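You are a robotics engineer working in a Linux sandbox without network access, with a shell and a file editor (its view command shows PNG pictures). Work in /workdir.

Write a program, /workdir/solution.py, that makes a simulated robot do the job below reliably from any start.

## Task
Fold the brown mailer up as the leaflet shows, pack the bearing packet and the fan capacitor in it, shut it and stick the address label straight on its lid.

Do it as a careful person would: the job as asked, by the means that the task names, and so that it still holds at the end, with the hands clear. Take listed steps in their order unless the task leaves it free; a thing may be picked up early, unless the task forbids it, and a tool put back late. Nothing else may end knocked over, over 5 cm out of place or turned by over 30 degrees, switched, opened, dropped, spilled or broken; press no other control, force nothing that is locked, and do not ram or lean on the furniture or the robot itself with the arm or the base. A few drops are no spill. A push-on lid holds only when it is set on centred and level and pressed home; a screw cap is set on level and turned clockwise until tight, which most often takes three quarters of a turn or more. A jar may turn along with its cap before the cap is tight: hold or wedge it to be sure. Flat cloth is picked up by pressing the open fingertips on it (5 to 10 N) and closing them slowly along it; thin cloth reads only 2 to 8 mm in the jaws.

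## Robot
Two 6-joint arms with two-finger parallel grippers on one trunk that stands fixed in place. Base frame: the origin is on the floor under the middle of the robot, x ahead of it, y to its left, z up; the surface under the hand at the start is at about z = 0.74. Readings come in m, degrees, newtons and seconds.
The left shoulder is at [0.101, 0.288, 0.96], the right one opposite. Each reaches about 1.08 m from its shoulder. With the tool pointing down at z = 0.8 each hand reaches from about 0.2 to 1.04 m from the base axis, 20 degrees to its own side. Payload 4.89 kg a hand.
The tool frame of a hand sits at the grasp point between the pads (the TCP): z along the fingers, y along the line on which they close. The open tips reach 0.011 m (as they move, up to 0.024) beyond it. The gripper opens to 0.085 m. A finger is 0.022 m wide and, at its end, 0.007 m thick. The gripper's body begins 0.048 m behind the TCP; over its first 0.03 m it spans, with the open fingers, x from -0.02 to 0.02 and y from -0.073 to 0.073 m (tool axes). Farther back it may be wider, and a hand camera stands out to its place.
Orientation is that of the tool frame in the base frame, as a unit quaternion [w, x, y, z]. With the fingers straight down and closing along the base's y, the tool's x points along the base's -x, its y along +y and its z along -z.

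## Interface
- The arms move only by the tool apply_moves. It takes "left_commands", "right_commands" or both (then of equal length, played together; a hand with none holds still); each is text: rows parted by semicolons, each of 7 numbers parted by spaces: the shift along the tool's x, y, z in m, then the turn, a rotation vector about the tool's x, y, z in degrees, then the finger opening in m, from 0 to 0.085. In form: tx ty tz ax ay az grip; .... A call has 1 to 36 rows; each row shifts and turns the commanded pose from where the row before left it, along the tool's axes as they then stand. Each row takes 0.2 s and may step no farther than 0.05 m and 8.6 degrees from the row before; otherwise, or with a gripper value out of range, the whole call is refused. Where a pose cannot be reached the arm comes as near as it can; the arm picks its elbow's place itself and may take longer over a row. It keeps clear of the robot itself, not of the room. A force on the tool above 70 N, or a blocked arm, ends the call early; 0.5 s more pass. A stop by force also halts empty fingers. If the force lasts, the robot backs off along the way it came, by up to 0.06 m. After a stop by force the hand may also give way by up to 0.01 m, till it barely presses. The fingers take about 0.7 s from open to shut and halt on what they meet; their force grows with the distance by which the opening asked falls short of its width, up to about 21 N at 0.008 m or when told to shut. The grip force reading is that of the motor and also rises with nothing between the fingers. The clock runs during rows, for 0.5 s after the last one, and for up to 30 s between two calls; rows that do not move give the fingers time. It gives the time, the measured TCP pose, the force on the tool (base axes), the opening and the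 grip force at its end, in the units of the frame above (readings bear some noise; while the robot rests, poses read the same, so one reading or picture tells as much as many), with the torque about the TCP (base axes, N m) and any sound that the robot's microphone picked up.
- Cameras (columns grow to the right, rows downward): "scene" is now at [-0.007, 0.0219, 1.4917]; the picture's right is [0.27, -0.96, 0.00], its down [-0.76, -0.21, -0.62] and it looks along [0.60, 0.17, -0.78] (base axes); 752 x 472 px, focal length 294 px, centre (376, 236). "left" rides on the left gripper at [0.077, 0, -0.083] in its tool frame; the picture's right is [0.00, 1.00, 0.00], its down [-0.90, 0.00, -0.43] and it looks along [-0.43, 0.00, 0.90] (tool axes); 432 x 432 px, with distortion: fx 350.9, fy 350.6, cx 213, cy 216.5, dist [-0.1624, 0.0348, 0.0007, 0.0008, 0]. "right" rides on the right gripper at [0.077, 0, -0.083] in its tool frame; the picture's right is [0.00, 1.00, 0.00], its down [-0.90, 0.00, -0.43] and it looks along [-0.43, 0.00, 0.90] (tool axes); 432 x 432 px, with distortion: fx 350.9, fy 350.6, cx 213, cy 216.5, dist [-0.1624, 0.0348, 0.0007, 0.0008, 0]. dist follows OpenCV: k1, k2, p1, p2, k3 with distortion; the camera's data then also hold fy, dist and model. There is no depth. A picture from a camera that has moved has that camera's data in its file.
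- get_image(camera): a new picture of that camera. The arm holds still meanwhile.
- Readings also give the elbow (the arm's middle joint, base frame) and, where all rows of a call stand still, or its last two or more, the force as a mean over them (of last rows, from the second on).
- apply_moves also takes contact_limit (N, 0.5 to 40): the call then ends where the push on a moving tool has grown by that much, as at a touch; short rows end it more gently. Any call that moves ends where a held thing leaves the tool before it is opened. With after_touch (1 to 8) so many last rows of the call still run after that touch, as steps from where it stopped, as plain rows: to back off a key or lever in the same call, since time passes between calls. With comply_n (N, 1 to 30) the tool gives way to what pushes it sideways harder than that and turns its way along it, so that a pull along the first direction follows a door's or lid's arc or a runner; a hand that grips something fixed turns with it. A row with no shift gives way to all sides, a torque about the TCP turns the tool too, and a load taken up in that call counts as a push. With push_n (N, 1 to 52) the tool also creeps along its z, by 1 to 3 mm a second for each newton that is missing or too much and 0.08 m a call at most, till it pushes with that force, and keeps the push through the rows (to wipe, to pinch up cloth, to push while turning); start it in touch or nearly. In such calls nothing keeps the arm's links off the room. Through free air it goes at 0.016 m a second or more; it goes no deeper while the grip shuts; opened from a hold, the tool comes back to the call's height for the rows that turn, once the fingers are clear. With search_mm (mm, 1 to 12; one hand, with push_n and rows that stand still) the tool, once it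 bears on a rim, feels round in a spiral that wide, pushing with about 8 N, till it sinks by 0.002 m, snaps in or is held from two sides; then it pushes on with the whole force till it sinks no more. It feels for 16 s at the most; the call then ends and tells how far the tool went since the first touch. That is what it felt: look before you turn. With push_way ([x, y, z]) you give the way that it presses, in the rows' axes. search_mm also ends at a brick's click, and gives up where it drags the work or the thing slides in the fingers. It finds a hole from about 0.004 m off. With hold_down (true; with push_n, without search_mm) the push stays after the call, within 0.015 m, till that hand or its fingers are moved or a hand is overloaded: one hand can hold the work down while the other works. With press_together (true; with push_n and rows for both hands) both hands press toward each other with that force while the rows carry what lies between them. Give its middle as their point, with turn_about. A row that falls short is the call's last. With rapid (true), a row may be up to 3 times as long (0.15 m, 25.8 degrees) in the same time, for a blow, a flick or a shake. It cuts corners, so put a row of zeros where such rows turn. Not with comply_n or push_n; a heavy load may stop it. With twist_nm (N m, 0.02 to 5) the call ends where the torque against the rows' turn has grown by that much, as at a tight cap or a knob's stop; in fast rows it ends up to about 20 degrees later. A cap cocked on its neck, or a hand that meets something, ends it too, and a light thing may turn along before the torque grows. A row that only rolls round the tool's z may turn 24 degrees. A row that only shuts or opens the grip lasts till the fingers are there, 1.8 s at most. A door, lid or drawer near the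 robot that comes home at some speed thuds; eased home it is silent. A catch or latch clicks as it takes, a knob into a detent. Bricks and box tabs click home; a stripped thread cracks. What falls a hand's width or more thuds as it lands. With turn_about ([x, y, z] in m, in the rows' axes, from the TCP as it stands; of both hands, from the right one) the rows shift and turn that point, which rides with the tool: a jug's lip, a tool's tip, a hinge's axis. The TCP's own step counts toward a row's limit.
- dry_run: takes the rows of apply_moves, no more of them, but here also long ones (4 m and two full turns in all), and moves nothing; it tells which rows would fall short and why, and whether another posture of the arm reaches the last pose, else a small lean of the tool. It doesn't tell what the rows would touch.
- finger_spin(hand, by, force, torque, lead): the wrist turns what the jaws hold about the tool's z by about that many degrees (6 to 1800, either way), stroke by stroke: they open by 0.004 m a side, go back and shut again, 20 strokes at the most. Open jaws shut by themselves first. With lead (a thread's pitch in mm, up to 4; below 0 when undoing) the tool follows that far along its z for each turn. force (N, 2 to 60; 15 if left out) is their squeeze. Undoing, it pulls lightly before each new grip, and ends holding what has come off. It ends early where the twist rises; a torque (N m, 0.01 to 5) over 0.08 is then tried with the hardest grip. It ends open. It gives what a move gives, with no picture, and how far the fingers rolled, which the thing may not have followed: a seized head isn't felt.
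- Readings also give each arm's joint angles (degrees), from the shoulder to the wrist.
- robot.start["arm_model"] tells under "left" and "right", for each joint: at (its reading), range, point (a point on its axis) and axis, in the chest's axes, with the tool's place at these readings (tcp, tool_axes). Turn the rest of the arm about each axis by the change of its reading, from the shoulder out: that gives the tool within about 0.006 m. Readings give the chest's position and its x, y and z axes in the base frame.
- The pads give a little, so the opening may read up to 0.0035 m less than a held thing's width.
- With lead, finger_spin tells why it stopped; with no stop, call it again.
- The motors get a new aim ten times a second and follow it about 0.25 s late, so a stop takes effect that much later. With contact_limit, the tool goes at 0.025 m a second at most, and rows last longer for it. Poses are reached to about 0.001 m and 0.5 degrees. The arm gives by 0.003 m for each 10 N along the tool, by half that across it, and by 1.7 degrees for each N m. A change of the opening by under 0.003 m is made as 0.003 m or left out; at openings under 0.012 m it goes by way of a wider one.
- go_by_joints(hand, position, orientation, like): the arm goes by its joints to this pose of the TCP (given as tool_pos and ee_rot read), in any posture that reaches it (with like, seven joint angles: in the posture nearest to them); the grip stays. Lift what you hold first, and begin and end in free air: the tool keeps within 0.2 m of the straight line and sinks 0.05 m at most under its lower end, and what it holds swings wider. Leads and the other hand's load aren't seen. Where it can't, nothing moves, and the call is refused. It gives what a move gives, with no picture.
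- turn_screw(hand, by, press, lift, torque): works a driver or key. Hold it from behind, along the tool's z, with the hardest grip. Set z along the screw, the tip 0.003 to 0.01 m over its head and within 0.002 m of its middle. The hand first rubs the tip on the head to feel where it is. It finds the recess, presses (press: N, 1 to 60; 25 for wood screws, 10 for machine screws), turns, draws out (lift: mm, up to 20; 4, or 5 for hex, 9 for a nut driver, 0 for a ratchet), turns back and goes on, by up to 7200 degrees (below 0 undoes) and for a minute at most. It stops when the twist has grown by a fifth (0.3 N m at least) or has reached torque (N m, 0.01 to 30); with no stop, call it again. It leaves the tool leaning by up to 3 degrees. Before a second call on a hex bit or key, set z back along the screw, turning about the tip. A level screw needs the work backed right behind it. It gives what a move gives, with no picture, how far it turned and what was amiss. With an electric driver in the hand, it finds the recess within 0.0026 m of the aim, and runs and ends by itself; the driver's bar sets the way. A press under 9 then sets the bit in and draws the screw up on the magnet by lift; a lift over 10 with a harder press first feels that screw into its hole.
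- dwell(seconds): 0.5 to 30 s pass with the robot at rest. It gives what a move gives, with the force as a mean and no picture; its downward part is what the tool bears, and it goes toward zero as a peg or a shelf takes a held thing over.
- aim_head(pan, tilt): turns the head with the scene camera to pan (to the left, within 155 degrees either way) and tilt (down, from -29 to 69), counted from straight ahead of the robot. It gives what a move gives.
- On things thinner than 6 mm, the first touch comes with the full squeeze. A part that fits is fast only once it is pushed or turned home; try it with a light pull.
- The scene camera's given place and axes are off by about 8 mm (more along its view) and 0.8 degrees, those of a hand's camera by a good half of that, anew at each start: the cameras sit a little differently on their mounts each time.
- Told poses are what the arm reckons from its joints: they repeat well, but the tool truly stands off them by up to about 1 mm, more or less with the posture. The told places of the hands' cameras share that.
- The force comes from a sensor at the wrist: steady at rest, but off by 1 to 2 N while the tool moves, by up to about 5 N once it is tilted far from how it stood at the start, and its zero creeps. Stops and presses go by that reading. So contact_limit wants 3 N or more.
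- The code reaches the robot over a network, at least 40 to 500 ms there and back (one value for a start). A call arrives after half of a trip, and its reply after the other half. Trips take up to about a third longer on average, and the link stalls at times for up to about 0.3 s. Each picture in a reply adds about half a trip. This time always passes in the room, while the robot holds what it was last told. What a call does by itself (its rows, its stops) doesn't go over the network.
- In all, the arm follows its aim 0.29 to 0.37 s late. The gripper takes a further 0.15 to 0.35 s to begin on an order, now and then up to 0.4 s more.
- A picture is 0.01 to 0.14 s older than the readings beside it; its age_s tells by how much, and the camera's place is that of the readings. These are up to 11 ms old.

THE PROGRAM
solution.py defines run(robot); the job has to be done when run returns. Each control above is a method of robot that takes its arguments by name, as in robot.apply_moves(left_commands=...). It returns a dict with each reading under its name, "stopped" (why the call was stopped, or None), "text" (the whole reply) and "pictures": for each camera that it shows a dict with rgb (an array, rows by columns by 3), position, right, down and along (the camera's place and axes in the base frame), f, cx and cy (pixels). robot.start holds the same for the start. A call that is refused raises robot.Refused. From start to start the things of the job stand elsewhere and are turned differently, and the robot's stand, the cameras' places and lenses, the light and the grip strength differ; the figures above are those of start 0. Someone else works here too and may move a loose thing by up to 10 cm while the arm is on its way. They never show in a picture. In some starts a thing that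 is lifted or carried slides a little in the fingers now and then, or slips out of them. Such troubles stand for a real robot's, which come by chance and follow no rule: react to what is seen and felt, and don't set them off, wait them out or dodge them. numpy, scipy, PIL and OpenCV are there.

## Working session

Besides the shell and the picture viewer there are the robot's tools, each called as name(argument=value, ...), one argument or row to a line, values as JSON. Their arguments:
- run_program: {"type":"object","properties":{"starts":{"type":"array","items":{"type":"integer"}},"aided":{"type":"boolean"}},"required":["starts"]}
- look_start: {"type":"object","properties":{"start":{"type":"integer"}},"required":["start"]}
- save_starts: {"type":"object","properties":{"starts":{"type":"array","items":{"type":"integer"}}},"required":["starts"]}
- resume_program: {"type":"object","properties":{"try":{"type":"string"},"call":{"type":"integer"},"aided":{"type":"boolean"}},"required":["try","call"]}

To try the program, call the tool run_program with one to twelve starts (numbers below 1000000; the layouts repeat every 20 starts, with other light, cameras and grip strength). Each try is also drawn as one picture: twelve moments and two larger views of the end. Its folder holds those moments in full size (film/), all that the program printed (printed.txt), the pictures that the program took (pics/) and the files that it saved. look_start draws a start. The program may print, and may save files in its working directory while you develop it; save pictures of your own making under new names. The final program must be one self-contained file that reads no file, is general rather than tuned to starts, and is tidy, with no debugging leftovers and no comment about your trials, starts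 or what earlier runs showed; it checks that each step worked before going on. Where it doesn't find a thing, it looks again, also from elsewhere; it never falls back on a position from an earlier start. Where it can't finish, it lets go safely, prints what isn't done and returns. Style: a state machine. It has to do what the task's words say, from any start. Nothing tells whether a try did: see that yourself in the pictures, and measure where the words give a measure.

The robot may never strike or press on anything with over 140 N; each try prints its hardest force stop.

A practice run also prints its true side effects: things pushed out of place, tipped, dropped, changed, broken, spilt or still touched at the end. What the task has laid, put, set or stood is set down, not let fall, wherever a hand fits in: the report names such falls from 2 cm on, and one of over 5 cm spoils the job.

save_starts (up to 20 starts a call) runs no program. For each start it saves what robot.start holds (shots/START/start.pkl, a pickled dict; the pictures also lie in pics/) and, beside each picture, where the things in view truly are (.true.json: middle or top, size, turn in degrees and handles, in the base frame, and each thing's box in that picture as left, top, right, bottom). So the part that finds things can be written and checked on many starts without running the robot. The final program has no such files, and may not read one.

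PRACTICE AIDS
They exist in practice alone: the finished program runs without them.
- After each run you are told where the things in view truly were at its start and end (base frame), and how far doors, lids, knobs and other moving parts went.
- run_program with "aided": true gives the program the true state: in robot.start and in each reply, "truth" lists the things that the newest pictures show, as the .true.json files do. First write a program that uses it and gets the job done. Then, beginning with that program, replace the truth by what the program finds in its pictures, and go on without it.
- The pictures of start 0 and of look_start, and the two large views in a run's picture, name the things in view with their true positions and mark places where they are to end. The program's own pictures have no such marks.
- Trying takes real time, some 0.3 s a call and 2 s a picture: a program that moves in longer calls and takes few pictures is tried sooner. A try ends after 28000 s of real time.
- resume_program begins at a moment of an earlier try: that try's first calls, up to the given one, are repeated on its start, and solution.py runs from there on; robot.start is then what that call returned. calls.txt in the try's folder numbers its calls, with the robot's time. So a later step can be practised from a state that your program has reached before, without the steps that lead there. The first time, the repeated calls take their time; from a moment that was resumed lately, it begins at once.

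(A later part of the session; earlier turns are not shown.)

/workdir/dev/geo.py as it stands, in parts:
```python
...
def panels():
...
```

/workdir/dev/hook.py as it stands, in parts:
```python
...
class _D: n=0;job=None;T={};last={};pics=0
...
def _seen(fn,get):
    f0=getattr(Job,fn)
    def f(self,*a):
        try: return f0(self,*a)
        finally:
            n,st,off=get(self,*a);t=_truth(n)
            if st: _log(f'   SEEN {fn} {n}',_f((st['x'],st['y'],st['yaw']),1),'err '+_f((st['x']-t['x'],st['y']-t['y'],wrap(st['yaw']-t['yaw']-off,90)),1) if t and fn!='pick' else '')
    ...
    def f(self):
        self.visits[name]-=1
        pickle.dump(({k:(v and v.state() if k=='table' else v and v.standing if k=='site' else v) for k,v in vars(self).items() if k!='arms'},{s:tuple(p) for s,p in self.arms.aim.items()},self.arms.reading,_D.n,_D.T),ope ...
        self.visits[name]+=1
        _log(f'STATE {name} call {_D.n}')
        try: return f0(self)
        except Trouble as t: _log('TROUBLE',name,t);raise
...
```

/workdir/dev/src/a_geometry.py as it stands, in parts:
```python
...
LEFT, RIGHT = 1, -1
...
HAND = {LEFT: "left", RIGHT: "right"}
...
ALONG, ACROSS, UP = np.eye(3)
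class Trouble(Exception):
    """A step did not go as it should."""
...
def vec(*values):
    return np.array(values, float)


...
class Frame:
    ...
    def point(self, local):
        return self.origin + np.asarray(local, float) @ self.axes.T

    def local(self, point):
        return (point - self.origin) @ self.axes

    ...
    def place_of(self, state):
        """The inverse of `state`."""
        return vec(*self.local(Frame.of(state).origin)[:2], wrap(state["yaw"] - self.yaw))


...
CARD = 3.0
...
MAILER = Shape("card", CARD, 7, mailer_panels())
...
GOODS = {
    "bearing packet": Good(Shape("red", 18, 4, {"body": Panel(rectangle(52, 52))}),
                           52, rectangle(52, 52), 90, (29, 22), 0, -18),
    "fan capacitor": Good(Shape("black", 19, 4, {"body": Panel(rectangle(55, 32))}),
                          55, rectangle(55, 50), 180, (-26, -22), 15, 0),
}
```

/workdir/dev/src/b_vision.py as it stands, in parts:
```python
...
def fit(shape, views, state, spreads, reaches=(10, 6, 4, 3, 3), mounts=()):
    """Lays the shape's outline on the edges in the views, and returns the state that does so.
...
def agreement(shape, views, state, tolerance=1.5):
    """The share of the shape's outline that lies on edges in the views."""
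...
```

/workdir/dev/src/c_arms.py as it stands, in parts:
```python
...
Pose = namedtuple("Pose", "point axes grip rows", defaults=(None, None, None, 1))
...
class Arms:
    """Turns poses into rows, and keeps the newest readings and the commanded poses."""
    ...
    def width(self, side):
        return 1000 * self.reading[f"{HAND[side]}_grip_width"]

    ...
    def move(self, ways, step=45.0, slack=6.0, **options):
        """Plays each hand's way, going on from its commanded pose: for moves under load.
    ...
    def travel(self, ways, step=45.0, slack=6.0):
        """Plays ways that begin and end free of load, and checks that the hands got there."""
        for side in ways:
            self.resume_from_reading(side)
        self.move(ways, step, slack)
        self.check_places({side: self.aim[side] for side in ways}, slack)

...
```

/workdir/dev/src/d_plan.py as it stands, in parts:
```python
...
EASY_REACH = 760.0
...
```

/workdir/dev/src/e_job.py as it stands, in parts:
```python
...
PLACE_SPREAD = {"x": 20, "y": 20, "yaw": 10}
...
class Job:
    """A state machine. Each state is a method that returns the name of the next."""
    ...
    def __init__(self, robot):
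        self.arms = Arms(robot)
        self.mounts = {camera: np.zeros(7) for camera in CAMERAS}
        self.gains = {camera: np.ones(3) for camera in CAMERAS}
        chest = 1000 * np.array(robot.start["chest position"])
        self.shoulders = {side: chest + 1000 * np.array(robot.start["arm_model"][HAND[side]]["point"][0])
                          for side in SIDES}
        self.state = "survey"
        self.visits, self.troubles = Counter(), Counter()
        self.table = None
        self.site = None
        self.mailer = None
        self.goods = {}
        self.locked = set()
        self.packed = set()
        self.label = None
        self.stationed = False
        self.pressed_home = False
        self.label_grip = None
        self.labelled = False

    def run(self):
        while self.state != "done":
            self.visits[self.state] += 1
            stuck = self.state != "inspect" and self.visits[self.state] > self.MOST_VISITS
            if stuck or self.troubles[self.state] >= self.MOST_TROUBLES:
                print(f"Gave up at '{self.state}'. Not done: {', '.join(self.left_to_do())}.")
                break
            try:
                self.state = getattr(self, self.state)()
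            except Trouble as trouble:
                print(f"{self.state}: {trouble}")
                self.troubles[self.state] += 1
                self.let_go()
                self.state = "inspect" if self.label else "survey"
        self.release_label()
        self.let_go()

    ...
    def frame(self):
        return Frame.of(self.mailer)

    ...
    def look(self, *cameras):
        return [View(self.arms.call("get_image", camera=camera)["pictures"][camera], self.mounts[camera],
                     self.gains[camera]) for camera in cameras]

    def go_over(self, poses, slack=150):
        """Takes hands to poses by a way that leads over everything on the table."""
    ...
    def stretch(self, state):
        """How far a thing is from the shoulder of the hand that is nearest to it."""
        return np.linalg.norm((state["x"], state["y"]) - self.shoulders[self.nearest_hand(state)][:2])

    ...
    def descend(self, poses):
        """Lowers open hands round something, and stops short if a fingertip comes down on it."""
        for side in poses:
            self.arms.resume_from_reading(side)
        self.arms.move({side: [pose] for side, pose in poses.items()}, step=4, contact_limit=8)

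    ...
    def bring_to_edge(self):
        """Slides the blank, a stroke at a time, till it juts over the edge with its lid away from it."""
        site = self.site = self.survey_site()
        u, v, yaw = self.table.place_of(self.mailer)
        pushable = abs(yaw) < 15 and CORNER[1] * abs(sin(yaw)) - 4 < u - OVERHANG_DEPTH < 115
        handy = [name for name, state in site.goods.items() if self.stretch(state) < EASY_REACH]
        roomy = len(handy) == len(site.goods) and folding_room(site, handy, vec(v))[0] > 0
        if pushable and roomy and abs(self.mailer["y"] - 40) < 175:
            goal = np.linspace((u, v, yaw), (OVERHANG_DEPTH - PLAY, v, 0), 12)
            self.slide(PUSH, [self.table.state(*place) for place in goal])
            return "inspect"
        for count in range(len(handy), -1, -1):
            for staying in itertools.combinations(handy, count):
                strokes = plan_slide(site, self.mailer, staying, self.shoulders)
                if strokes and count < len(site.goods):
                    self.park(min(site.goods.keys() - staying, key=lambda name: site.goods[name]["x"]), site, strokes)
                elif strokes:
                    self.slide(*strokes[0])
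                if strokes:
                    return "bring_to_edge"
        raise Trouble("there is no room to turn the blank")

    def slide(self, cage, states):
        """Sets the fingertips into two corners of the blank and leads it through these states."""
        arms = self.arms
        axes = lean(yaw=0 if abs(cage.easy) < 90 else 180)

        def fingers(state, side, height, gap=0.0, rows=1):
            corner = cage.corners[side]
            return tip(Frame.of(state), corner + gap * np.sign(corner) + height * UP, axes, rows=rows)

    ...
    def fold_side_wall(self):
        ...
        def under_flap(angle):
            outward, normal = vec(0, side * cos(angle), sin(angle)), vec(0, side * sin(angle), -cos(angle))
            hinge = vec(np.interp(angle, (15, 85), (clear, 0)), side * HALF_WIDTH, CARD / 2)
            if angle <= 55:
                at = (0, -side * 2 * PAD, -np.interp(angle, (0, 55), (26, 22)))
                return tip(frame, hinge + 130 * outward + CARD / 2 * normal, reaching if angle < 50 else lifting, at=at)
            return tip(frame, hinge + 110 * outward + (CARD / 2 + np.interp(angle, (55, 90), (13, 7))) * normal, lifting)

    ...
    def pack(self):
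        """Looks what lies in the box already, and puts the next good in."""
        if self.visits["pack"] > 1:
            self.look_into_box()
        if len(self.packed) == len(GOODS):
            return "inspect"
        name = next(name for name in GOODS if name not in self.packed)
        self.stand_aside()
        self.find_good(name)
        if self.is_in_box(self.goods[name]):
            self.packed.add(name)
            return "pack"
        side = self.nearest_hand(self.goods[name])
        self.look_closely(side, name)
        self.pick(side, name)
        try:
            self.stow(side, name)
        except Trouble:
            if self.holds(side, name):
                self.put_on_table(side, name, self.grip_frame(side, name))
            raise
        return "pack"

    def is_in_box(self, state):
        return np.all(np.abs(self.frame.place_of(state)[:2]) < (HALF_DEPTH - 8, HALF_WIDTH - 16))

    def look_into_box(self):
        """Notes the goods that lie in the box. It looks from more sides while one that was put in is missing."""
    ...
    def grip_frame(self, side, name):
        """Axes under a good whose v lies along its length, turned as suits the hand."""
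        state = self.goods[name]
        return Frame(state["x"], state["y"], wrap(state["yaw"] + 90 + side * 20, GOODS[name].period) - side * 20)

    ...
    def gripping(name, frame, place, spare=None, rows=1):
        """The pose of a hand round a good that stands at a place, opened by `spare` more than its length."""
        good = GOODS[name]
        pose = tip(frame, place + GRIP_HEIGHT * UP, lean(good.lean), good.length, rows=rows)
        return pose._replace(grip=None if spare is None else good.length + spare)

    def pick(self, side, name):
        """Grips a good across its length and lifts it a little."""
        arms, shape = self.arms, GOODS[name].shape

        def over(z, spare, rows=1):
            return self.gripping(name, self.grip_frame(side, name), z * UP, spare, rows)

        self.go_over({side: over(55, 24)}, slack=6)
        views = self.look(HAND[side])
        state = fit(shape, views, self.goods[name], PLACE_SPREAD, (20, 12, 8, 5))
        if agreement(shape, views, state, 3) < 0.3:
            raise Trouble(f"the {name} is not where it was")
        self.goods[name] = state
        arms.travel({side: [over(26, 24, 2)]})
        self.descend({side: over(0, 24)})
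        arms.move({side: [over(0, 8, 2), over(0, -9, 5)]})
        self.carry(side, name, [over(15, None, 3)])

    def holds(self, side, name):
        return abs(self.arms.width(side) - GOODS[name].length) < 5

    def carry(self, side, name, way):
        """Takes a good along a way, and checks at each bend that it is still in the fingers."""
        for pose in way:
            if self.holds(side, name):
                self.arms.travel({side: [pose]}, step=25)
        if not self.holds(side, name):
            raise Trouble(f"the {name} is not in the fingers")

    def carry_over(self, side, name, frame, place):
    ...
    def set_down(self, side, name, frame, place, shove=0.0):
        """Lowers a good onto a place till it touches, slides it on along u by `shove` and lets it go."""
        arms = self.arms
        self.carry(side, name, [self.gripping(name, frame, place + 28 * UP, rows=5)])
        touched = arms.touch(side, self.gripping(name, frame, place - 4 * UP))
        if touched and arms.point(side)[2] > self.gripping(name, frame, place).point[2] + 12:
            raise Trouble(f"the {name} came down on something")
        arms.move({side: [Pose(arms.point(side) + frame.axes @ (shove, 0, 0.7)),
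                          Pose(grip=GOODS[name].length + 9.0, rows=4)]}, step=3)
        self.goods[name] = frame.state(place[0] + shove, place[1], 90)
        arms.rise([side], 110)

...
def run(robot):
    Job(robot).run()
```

```bash
cd /workdir; python3 - <<'EOF'
p='dev/src/e_job.py'; s=open(p).read()
def rep(a,b,n=1):
    global s
    assert s.count(a)>=1,a
    s=s.replace(a,b,n)
rep("hinge + 130 * outward","hinge + 132 * outward")
rep("        self.packed = set()\n","        self.packed = set()\n        self.fallen = set()\n")
rep('''        handy = [name for name, state in site.goods.items() if self.stretch(state) < EASY_REACH]
''','''        handy = [name for name, state in site.goods.items()
                 if self.stretch(state) < EASY_REACH and not self.is_on_blank(state)]
''')
rep('''    def slide(self, cage, states):''','''    def is_on_blank(self, state):
        place = tuple(self.frame.place_of(state)[:2])
        return any(cv2.pointPolygonTest(np.float32(panel.outline), place, True) > -28
                   for panel in MAILER.panels.values())

    def slide(self, cage, states):''')
rep('''            self.look_into_box()
        if len(self.packed) == len(GOODS):''','''            self.look_into_box()
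        if self.packed & self.fallen:
            return "rearrange"
        if len(self.packed) == len(GOODS):''')
rep('''    def is_in_box(self, state):''','''    def rearrange(self):
        """Takes up a good that has slipped into the box, if the fingers fit round it, and sets it on its berth."""
        name = min(self.packed & self.fallen)
        self.fallen.remove(name)
        _, v, yaw = self.frame.place_of(self.grip_frame(LEFT, name).state())
        if abs(v) > 30 or abs(yaw) > 25:
            print(f"The {name} has slipped into the box and stays where it fell.")
            return "pack"
        self.packed.remove(name)
        self.pick(LEFT, name, spare=12)
        self.set_down(LEFT, name, self.frame, vec(*GOODS[name].berth, CARD), GOODS[name].shove)
        return "pack"

    def is_in_box(self, state):''')
a=s.index("    def pick(self, side, name):"); b=s.index("    def holds(self")
s=s[:a]+'''    def pick(self, side, name, spare=24):
        """Grips a good across its length and lifts it a little."""
        arms, shape = self.arms, GOODS[name].shape

        def over(z, spare, rows=1):
            return self.gripping(name, self.grip_frame(side, name), (z + self.goods[name].get("z", 0)) * UP, spare, rows)

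        self.go_over({side: over(55, spare)}, slack=6)
        views = self.look(HAND[side])
        state = fit(shape, views, self.goods[name], PLACE_SPREAD, (20, 12, 8, 5))
        if agreement(shape, views, state, 3) < 0.3:
            raise Trouble(f"the {name} is not where it was")
        self.goods[name] = state
        arms.travel({side: [over(26, spare, 2)]})
        self.descend({side: over(0, spare)})
        arms.move({side: [over(0, 8, 2), over(0, -9, 5)]})
        self.carry(side, name, [over(25, None, 4)])

'''+s[b:]
rep('''        if not self.holds(side, name):
            raise Trouble(f"the {name} is not in the fingers")''','''        if not self.holds(side, name):
            self.fallen.add(name)
            raise Trouble(f"the {name} is not in the fingers")''')
rep('''        if touched and arms.point(side)[2] > self.gripping(name, frame, place).point[2] + 12:
            raise Trouble(f"the {name} came down on something")
''','''        height = arms.point(side)[2] - self.gripping(name, frame, place).point[2]
        if touched and height > (23 if self.packed else 12):
            raise Trouble(f"the {name} came down on something")
        if self.holds(side, name):
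            self.fallen.discard(name)
''')
open(p,'w').write(s)
EOF
ls runs/081_start32/*pack*; grep -A32 "STATE pack" runs/081_start32/log.txt | head -40 | cut -c1-170
```

```text
runs/081_start32/state_0240_pack.pk
runs/081_start32/state_0263_pack.pk
runs/081_start32/state_0289_pack.pk
STATE pack call 240
#241 [518] stand_aside:901 l:-7.7,405.7,289.7 F=-0,-0,1 w=84.8 r:-3.5,-634.8,290.3 F=-0,1,-0 w=85.0
#242 [518] find_good:954 pic scene
#243 [521] look_closely:1392 l:252.3,199.2,191.2 F=1,0,0 w=84.8
#244 [521] look_closely:1393 pic left
   SEEN look_closely bearing packet 763.3,315.2,51.2 err -0.7,0.2,0.2
#245 [526] pick:1419 l:275.7,202.8,68.4 F=-2,0,0 w=75.9
#246 [526] pick:1420 pic left
#247 [527] pick:1425 l:274.6,202.5,40.6 F=-1,-0,1 w=75.9
#248 [529] pick:1426 l:274.4,201.7,14.4 F=-2,-0,1 w=75.9
#249 [533] pick:1427 l:276.2,200.7,8.9 F=-2,1,2 w=52.1
#250 [534] pick:1428 l:275.9,201.4,22.0 F=-2,0,-1 w=52.1 | packet@763,315,22,51,1
   SEEN pick bearing packet 763.2,314.7,51.5 
#251 [536] carry_over:1452 l:276.6,201.7,93.3 F=-2,0,-1 w=52.1 | packet@764,315,93,51,1
#252 [538] carry_over:1452 l:276.7,269.6,92.9 F=-1,-0,-1 w=52.1 | packet@764,384,93,90,1
#253 [541] carry_over:1452 l:-23.7,269.8,92.2 F=-2,0,-0 w=52.1 | packet@464,385,92,90,1
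#254 [544] carry_over:1452 l:-23.5,0.2,93.9 F=-2,0,-0 w=52.1 | packet@463,115,93,90,0
#255 [546] carry_over:1452 l:29.4,22.2,92.3 F=-1,-0,-0 w=52.1 | packet@516,137,92,90,0
#256 [546] stow:1473 pic scene
#257 [546] stow:1473 pic left
#258 [546] stow:1473 pic right
   SEEN agree=0.76 depth=84.9 y=114 yaw=0.0 err 1.0,-1.2,0.0 eLF=81/90 eLB=81/90
#259 [548] stow:1474 l:29.1,21.5,84.5 F=-1,1,0 w=52.1 | packet@516,136,84,90,0
#260 [550] set_down:1457 l:28.4,22.4,39.0 F=-1,0,-1 w=52.1 | packet@516,136,39,89,0
#261 [557] set_down:1458 l:28.7,22.3,12.4 F=-1,0,2 w=52.1 STOP stopped in row 31 (left hand): the force on the tool changed by as muc | packet@516,136,12,90,1
#262 [559] set_down:1461 l:28.1,22.3,14.4 F=-1,-0,1 w=61.3
#263 [560] set_down:1464 l:27.7,22.3,124.3 F=-1,0,1 w=61.3
STATE pack call 263
#264 [562] stand_aside:901 r:-7.7,-633.5,290.6 F=0,0,-0 w=85.0
#265 [565] look_into_box:1376 l:10.9,0.1,224.4 F=1,-0,-0 w=85.0
#266 [565] look_into_box:1377 pic left
#267 [569] stand_aside:901 l:-7.6,405.7,288.2 F=0,0,0 w=85.0 r:-7.4,-634.0,290.2 F=-0,1,0 w=85.0
#268 [569] find_good:954 pic scene
#269 [572] look_closely:1392 l:140.1,293.5,193.2 F=1,-0,0 w=85.0
#270 [572] look_closely:1393 pic left
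   SEEN look_closely fan capacitor 619.1,415.2,30.6 err -1.9,3.2,-0.4
#271 [577] pick:1419 l:132.5,301.2,70.7 F=-0,0,1 w=79.1
#272 [577] pick:1420 pic left
#273 [578] pick:1425 l:132.1,300.5,40.6 F=-0,-1,0 w=79.1
#274 [580] pick:1426 l:132.3,300.6,15.0 F=-0,-1,0 w=79.1
```

```bash
cd /workdir; cat > dev/x.py <<'EOF'
def experiment(j):
    t0=Arms.travel; done=set()
    def travel(s,ways,*a,**k):
        t0(s,ways,*a,**k)
        if LEFT in ways:
            u,v,z=j.frame.local(s.point(LEFT)); w=round(s.width(LEFT)/3)
            if abs(u+30)<6 and abs(v)<4 and z>90 and 48<s.width(LEFT)<60 and len(done)==len(j.packed):
                done.add(len(done)); s.move({LEFT:[Pose(grip=70.,rows=3),Pose(grip=44.,rows=4)]})
    Arms.travel=travel
    Job.move_box=lambda s:'done'
    j.run()
EOF
dev/mk runs/081_start32/state_0240_pack.pk dev/x.py
```

```text
(no output)
```

resume_program(
  try="081_start32",
  call=240,
  aided=true,
)

```text
start 32: the program crashed; ended at 574 s after 28 calls; force stops 0; side effects: spares bearing was dropped, not set down; bearing packet was let fall 8 cm into its place; picture: runs/086_start32/film.png
truly, at the start (base frame, m): brown mailer middle [0.654, 0.074, 0.741], turned 127.0 degrees; bearing packet middle [0.764, 0.315, 0.749], turned 51.0 degrees; brown mailer inside top [0.651, 0.072, 0.743], turned 127.0 degrees; fan capacitor middle [0.621, 0.412, 0.749], turned -149.0 degrees; address label middle [0.601, -0.286, 0.81], turned -82.0 degrees; brown mailer left lid wing middle [0.571, -0.125, 0.741], turned to 0.0 degrees (shut 90.0, open 0.0); brown mailer lid middle [0.506, -0.036, 0.741], turned to -0.0 degrees (shut 90.0, open 0.0); brown mailer left back ear middle [0.654, -0.079, 0.741], turned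 to 0.0 degrees (shut 90.0, open 0.0); brown mailer tuck flap middle [0.436, -0.089, 0.741], turned to -0.0 degrees (shut 90.0, open 0.0); brown mailer back wall middle [0.579, 0.018, 0.741], turned to -0.0 degrees (shut 90.0, open 0.0); label feeder middle [0.656, -0.278, 0.792], turned -82.0 degrees; brown mailer right inner wall middle [0.535, 0.234, 0.741], turned to 0.0 degrees (shut 90.0, open 0.0); brown mailer right front ear middle [0.655, 0.227, 0.741], turned to -0.0 degrees (shut 90.0, open 0.0); brown mailer right lid wing middle [0.44, 0.052, 0.741], turned to 0.0 degrees (shut 90.0, open 0.0); brown mailer left outer wall middle [0.732, -0.03, 0.741], turned to 0.0 degrees (shut 90.0, open 0.0); brown mailer right wall top middle [0.556, 0.206, 0.741], turned to 0.0 degrees (shut 90.0, open 0.0)
truly, at the end (base frame, m): brown mailer middle [0.486, 0.115, 0.741], turned -90.0 degrees; bearing packet middle [0.462, 0.116, 0.752], turned 87.0 degrees; brown mailer inside top [0.49, 0.115, 0.743], turned -90.0 degrees; fan capacitor middle [0.621, 0.412, 0.749], turned -149.0 degrees; address label middle [0.601, -0.286, 0.81], turned -82.0 degrees; brown mailer tuck flap middle [0.549, 0.115, 0.952], turned to 0.0 degrees (shut 90.0, open 0.0); brown mailer lid middle [0.549, 0.115, 0.864], turned to 0.7 degrees (shut 90.0, open 0.0); brown mailer left lid wing middle [0.546, 0.225, 0.865], turned to 7.4 degrees (shut 90.0, open 0.0); brown mailer right lid wing middle [0.549, 0.004, 0.865], turned to 0.1 degrees (shut 90.0, open 0.0); brown mailer right wall top middle [0.486, 0.02, 0.805], turned to 81.1 degrees (shut 90.0, open 0.0); brown mailer left wall top middle [0.486, 0.21, 0.805], turned to 82.3 degrees (shut 90.0, open 0.0); brown mailer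 back wall middle [0.548, 0.115, 0.773], turned to 89.2 degrees (shut 90.0, open 0.0); brown mailer front wall middle [0.424, 0.115, 0.773], turned to 89.2 degrees (shut 90.0, open 0.0); brown mailer right inner wall middle [0.486, 0.023, 0.775], turned to 98.1 degrees (shut 90.0, open 0.0); brown mailer left inner wall middle [0.486, 0.206, 0.774], turned to 97.0 degrees (shut 90.0, open 0.0); brown mailer left outer wall middle [0.486, 0.213, 0.773], turned to 89.6 degrees (shut 90.0, open 0.0)
truly, parts that move: brown mailer left lid wing turns from 90 (shut) to 0 (open) degrees: 0 at the start, 0 to 18.2 on the way, 7.4 at the end; brown mailer lid turns from 90 (shut) to 0 (open) degrees: -0 at the start, -0 to 6.6 on the way, 0.7 at the end; brown mailer left back ear turns from 90 (shut) to 0 (open) degrees: 0 at the start, -33.6 to 144.6 on the way, 89.5 at the end; brown mailer tuck flap turns from 90 (shut) to 0 (open) degrees: -0 at the start, -0 to -0 on the way, 0 at the end; brown mailer back wall turns from 90 (shut) to 0 (open) degrees: -0 at the start, -0.4 to 149.6 on the way, 89.2 at the end; brown mailer right inner wall turns from 90 (shut) to 0 (open) degrees: 0 at the start, -0.1 to 99.4 on the way, 98.1 at the end; brown mailer right front ear turns from 90 (shut) to 0 (open) degrees: -0 at the start, -29.9 to 145.1 on the way, 89.5 at the end; brown mailer right lid wing turns from 90 (shut) to 0 (open) degrees: 0 at the start, 0 to 0.1 on the way, 0.1 at the end
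pack: the bearing packet is not in the fingers
Traceback (most recent call last):
  File "solution.py", line 1862, in run
    return experiment(j)
  File "solution.py", line 1875, in experiment
    j.run()
    ~~~~~^^
  File "solution.py", line 840, in run
    self.state = getattr(self, self.state)()
                 ~~~~~~~~~~~~~~~~~~~~~~~~~^^
  File "solution.py", line 1845, in f
    try: return f0(self)
                ~~^^^^^^
  File "solution.py", line 1432, in rearrange
    self.pick(LEFT, name, spare=12)
    ~~~~~~~~~^^^^^^^^^^^^^^^^^^^^^^
TypeError: _seen.<locals>.f() got an unexpected keyword argument 'spare'
```

```bash
cd /workdir; grep -v "pic \|view_mailer\|stand_aside\|let_go\|look_clo" runs/086_start32/log.txt | sed -n '10,75p' | cut -c1-170
```

```text
#253 [541] carry_over:1520 l:-23.7,269.6,92.7 F=-2,1,0 w=52.1 | packet@464,384,93,90,0
#254 [544] carry_over:1520 l:-24.0,-0.2,92.6 F=-1,-0,-0 w=52.1 | packet@463,115,93,90,0
#255 [548] carry_over:1520 l:-23.8,-0.2,91.1 F=-1,-0,1 w=44.3 | packet@462,116,12,87,0
TROUBLE pack the bearing packet is not in the fingers
STATE inspect call 261
   SEEN agree=0.85 depth=84.2 y=114 yaw=-0.1 err 0.3,-0.7,-0.1 eLF=81/90 eLB=82/90 Rt=84/81
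STATE pack call 265
#267 [573] look_into_box:1443 l:10.9,0.3,223.1 F=2,-0,-0 w=85.0
STATE rearrange call 268
```

```bash
cd /workdir; python3 - <<'EOF'
p='dev/hook.py'; s=open(p).read()
s=s.replace("    def f(self,*a):\n        try: return f0(self,*a)","    def f(self,*a,**k):\n        try: return f0(self,*a,**k)")
open(p,'w').write(s)
p='dev/src/e_job.py'; s=open(p).read()
s=s.replace("""            except Trouble as trouble:
                print(f"{self.state}: {trouble}")""","""            except (Trouble, ValueError) as trouble:
                print(f"{self.state}: {trouble}")""")
open(p,'w').write(s)
EOF
dev/mk runs/081_start32/state_0240_pack.pk dev/x.py
```

```text
(no output)
```

resume_program(
  try="081_start32",
  call=240,
  aided=true,
)

```text
start 32: the program ran to its end; ended at 711 s after 94 calls; force stops 0; side effects: spares capacitor was dropped, not set down; fan capacitor was let fall 8 cm into its place; picture: runs/087_start32/film.png
truly, at the start (base frame, m): brown mailer middle [0.654, 0.074, 0.741], turned 127.0 degrees; bearing packet middle [0.764, 0.315, 0.749], turned 51.0 degrees; brown mailer inside top [0.651, 0.072, 0.743], turned 127.0 degrees; fan capacitor middle [0.621, 0.412, 0.749], turned -149.0 degrees; address label middle [0.601, -0.286, 0.81], turned -82.0 degrees; brown mailer left lid wing middle [0.571, -0.125, 0.741], turned to 0.0 degrees (shut 90.0, open 0.0); brown mailer lid middle [0.506, -0.036, 0.741], turned to -0.0 degrees (shut 90.0, open 0.0); brown mailer left back ear middle [0.654, -0.079, 0.741], turned to 0.0 degrees (shut 90.0, open 0.0); brown mailer tuck flap middle [0.436, -0.089, 0.741], turned to -0.0 degrees (shut 90.0, open 0.0); brown mailer back wall middle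 [0.579, 0.018, 0.741], turned to -0.0 degrees (shut 90.0, open 0.0); label feeder middle [0.656, -0.278, 0.792], turned -82.0 degrees; brown mailer right inner wall middle [0.535, 0.234, 0.741], turned to 0.0 degrees (shut 90.0, open 0.0); brown mailer right front ear middle [0.655, 0.227, 0.741], turned to -0.0 degrees (shut 90.0, open 0.0); brown mailer right lid wing middle [0.44, 0.052, 0.741], turned to 0.0 degrees (shut 90.0, open 0.0); brown mailer left outer wall middle [0.732, -0.03, 0.741], turned to 0.0 degrees (shut 90.0, open 0.0); brown mailer right wall top middle [0.556, 0.206, 0.741], turned to 0.0 degrees (shut 90.0, open 0.0)
truly, at the end (base frame, m): brown mailer middle [0.486, 0.115, 0.741], turned -90.0 degrees; bearing packet middle [0.517, 0.136, 0.752], turned 90.0 degrees; brown mailer inside top [0.49, 0.115, 0.743], turned -90.0 degrees; fan capacitor middle [0.46, 0.115, 0.752], turned -93.0 degrees; address label middle [0.601, -0.286, 0.81], turned -82.0 degrees; brown mailer left lid wing middle [0.546, 0.225, 0.865], turned to 7.4 degrees (shut 90.0, open 0.0); brown mailer left wall top middle [0.486, 0.21, 0.805], turned to 82.3 degrees (shut 90.0, open 0.0); label feeder middle [0.656, -0.278, 0.792], turned -82.0 degrees; brown mailer left outer wall middle [0.486, 0.213, 0.773], turned to 89.6 degrees (shut 90.0, open 0.0); brown mailer left inner wall middle [0.486, 0.206, 0.774], turned to 97.0 degrees (shut 90.0, open 0.0); brown mailer tuck flap middle [0.549, 0.115, 0.952], turned to 0.0 degrees (shut 90.0, open 0.0); brown mailer lid middle [0.549, 0.115, 0.864], turned to 0.7 degrees (shut 90.0, open 0.0)
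truly, parts that move: brown mailer left lid wing turns from 90 (shut) to 0 (open) degrees: 0 at the start, 0 to 7.4 on the way, 7.4 at the end; brown mailer lid turns from 90 (shut) to 0 (open) degrees: -0 at the start, -0 to 0.7 on the way, 0.7 at the end; brown mailer left back ear turns from 90 (shut) to 0 (open) degrees: 0 at the start, 0 to 89.5 on the way, 89.5 at the end; brown mailer tuck flap turns from 90 (shut) to 0 (open) degrees: -0 at the start, -0 to -0 on the way, 0 at the end; brown mailer back wall turns from 90 (shut) to 0 (open) degrees: -0 at the start, -0 to 89.2 on the way, 89.2 at the end; brown mailer right inner wall turns from 90 (shut) to 0 (open) degrees: 0 at the start, 0 to 98.1 on the way, 98.1 at the end; brown mailer right front ear turns from 90 (shut) to 0 (open) degrees: -0 at the start, -0 to 89.5 on the way, 89.5 at the end; brown mailer right lid wing turns from 90 (shut) to 0 (open) degrees: 0 at the start, 0 to 0.1 on the way, 0.1 at the end
pack: the bearing packet is not in the fingers
pack: the fan capacitor is not in the fingers
rearrange: the fan capacitor is not where it was
```

```bash
cd /workdir; grep -v "pic \|view_mailer\|stand_aside\|let_go\|look_clo" runs/087_start32/log.txt | sed -n '18,75p' | cut -c1-170
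```

```text
STATE rearrange call 268
#269 [577] pick:1486 l:-26.3,-0.5,69.2 F=-1,1,1 w=64.0
#271 [578] pick:1492 l:-25.4,0.4,39.2 F=-1,-1,1 w=64.0
#272 [581] pick:1493 l:-25.7,-0.2,13.6 F=-2,-1,1 w=64.0
#273 [583] pick:1494 l:-25.0,-0.0,11.0 F=-1,-0,2 w=52.1
#274 [585] pick:1495 l:-25.5,-0.7,36.2 F=-1,0,-1 w=52.1 | packet@462,114,37,91,0
   SEEN pick bearing packet 461.0,114.2,0.9 
#275 [587] set_down:1525 l:29.2,22.2,39.0 F=-1,-0,-0 w=52.1 | packet@517,136,40,90,0
#276 [594] set_down:1526 l:29.1,22.0,10.9 F=-1,-0,1 w=52.1 STOP stopped in row 32 (left hand): the force on the tool changed by as muc | packet@517,136,12,90,0
#277 [596] set_down:1532 l:28.7,22.2,14.0 F=-1,0,1 w=61.3
#278 [598] set_down:1535 l:27.7,22.1,123.3 F=-1,0,1 w=61.3
STATE pack call 278
#280 [602] look_into_box:1443 l:10.3,-0.5,224.1 F=1,-1,0 w=85.0
#286 [614] pick:1486 l:131.5,300.7,70.4 F=0,-0,0 w=79.1
#288 [616] pick:1492 l:132.2,301.3,40.3 F=-0,0,1 w=79.1
#289 [618] pick:1493 l:132.4,300.4,15.3 F=0,-0,-0 w=79.1
#290 [621] pick:1494 l:132.4,300.5,8.9 F=-0,-0,0 w=55.9
#291 [622] pick:1495 l:131.5,300.5,32.3 F=0,-0,-1 w=55.9 | capacitor@620,412,33,-149,0
   SEEN pick fan capacitor 619.0,414.5,30.5 
#292 [624] carry_over:1520 l:131.4,300.5,93.7 F=0,-0,-0 w=55.9 | capacitor@620,412,94,-149,0
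#293 [626] carry_over:1520 l:131.4,300.2,92.8 F=-0,-0,0 w=55.9 | capacitor@622,414,93,-90,0
#294 [629] carry_over:1520 l:-30.3,300.6,92.8 F=0,0,-0 w=55.9 | capacitor@460,415,93,-90,0
#295 [632] carry_over:1520 l:-29.6,0.4,92.3 F=-1,-0,-0 w=55.9 | capacitor@460,115,93,-90,0
#296 [636] carry_over:1520 l:-29.5,0.6,90.2 F=-0,-0,0 w=44.0 | capacitor@460,115,12,-93,0
TROUBLE pack the fan capacitor is not in the fingers
STATE inspect call 302
   SEEN agree=0.84 depth=84.2 y=114 yaw=-0.1 err 0.3,-0.8,-0.1 eLF=81/90 eLB=81/90 Rt=85/81
STATE pack call 306
#308 [661] look_into_box:1443 l:9.4,0.4,223.3 F=1,-0,-1 w=84.8
STATE rearrange call 309
#310 [664] pick:1486 l:-33.1,1.0,69.0 F=0,1,0 w=66.7
   SEEN pick fan capacitor 454.4,115.2,88.9 
TROUBLE rearrange the fan capacitor is not where it was
STATE inspect call 317
   SEEN agree=0.86 depth=84.1 y=114 yaw=-0.1 err 0.2,-0.7,-0.1 eLF=81/90 eLB=81/90 Rt=86/81
STATE pack call 321
#323 [690] look_into_box:1443 l:11.0,0.3,223.4 F=1,-0,0 w=84.8
STATE inspect call 324
   SEEN agree=0.86 depth=84.0 y=114 yaw=-0.1 err 0.1,-0.7,-0.1 eLF=81/90 eLB=81/90 Rt=87/81
```

```bash
cd /workdir; python3 - <<'EOF'
p='dev/src/e_job.py'; s=open(p).read()
a=s.index("    def pick(self, side, name"); b=s.index("        arms.travel({side: [over(26, spare, 2)]})")
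s=s[:a]+'''    def pick(self, side, name):
        """Grips a good across its length and lifts it a little."""
        arms, shape, in_box = self.arms, GOODS[name].shape, self.is_in_box(self.goods[name])
        spare = 12 if in_box else 24

        def over(z, spare, rows=1):
            return self.gripping(name, self.grip_frame(side, name), (z + CARD * in_box) * UP, spare, rows)

        self.go_over({side: over(55, spare)}, slack=6)
        if not in_box:
            views = self.look(HAND[side])
            state = fit(shape, views, self.goods[name], PLACE_SPREAD, (20, 12, 8, 5))
            if agreement(shape, views, state, 3) < 0.3:
                raise Trouble(f"the {name} is not where it was")
            self.goods[name] = state
'''+s[b:]
s=s.replace("self.pick(LEFT, name, spare=12)","self.pick(LEFT, name)")
open(p,'w').write(s)
EOF
dev/mk
```

```text
(no output)
```

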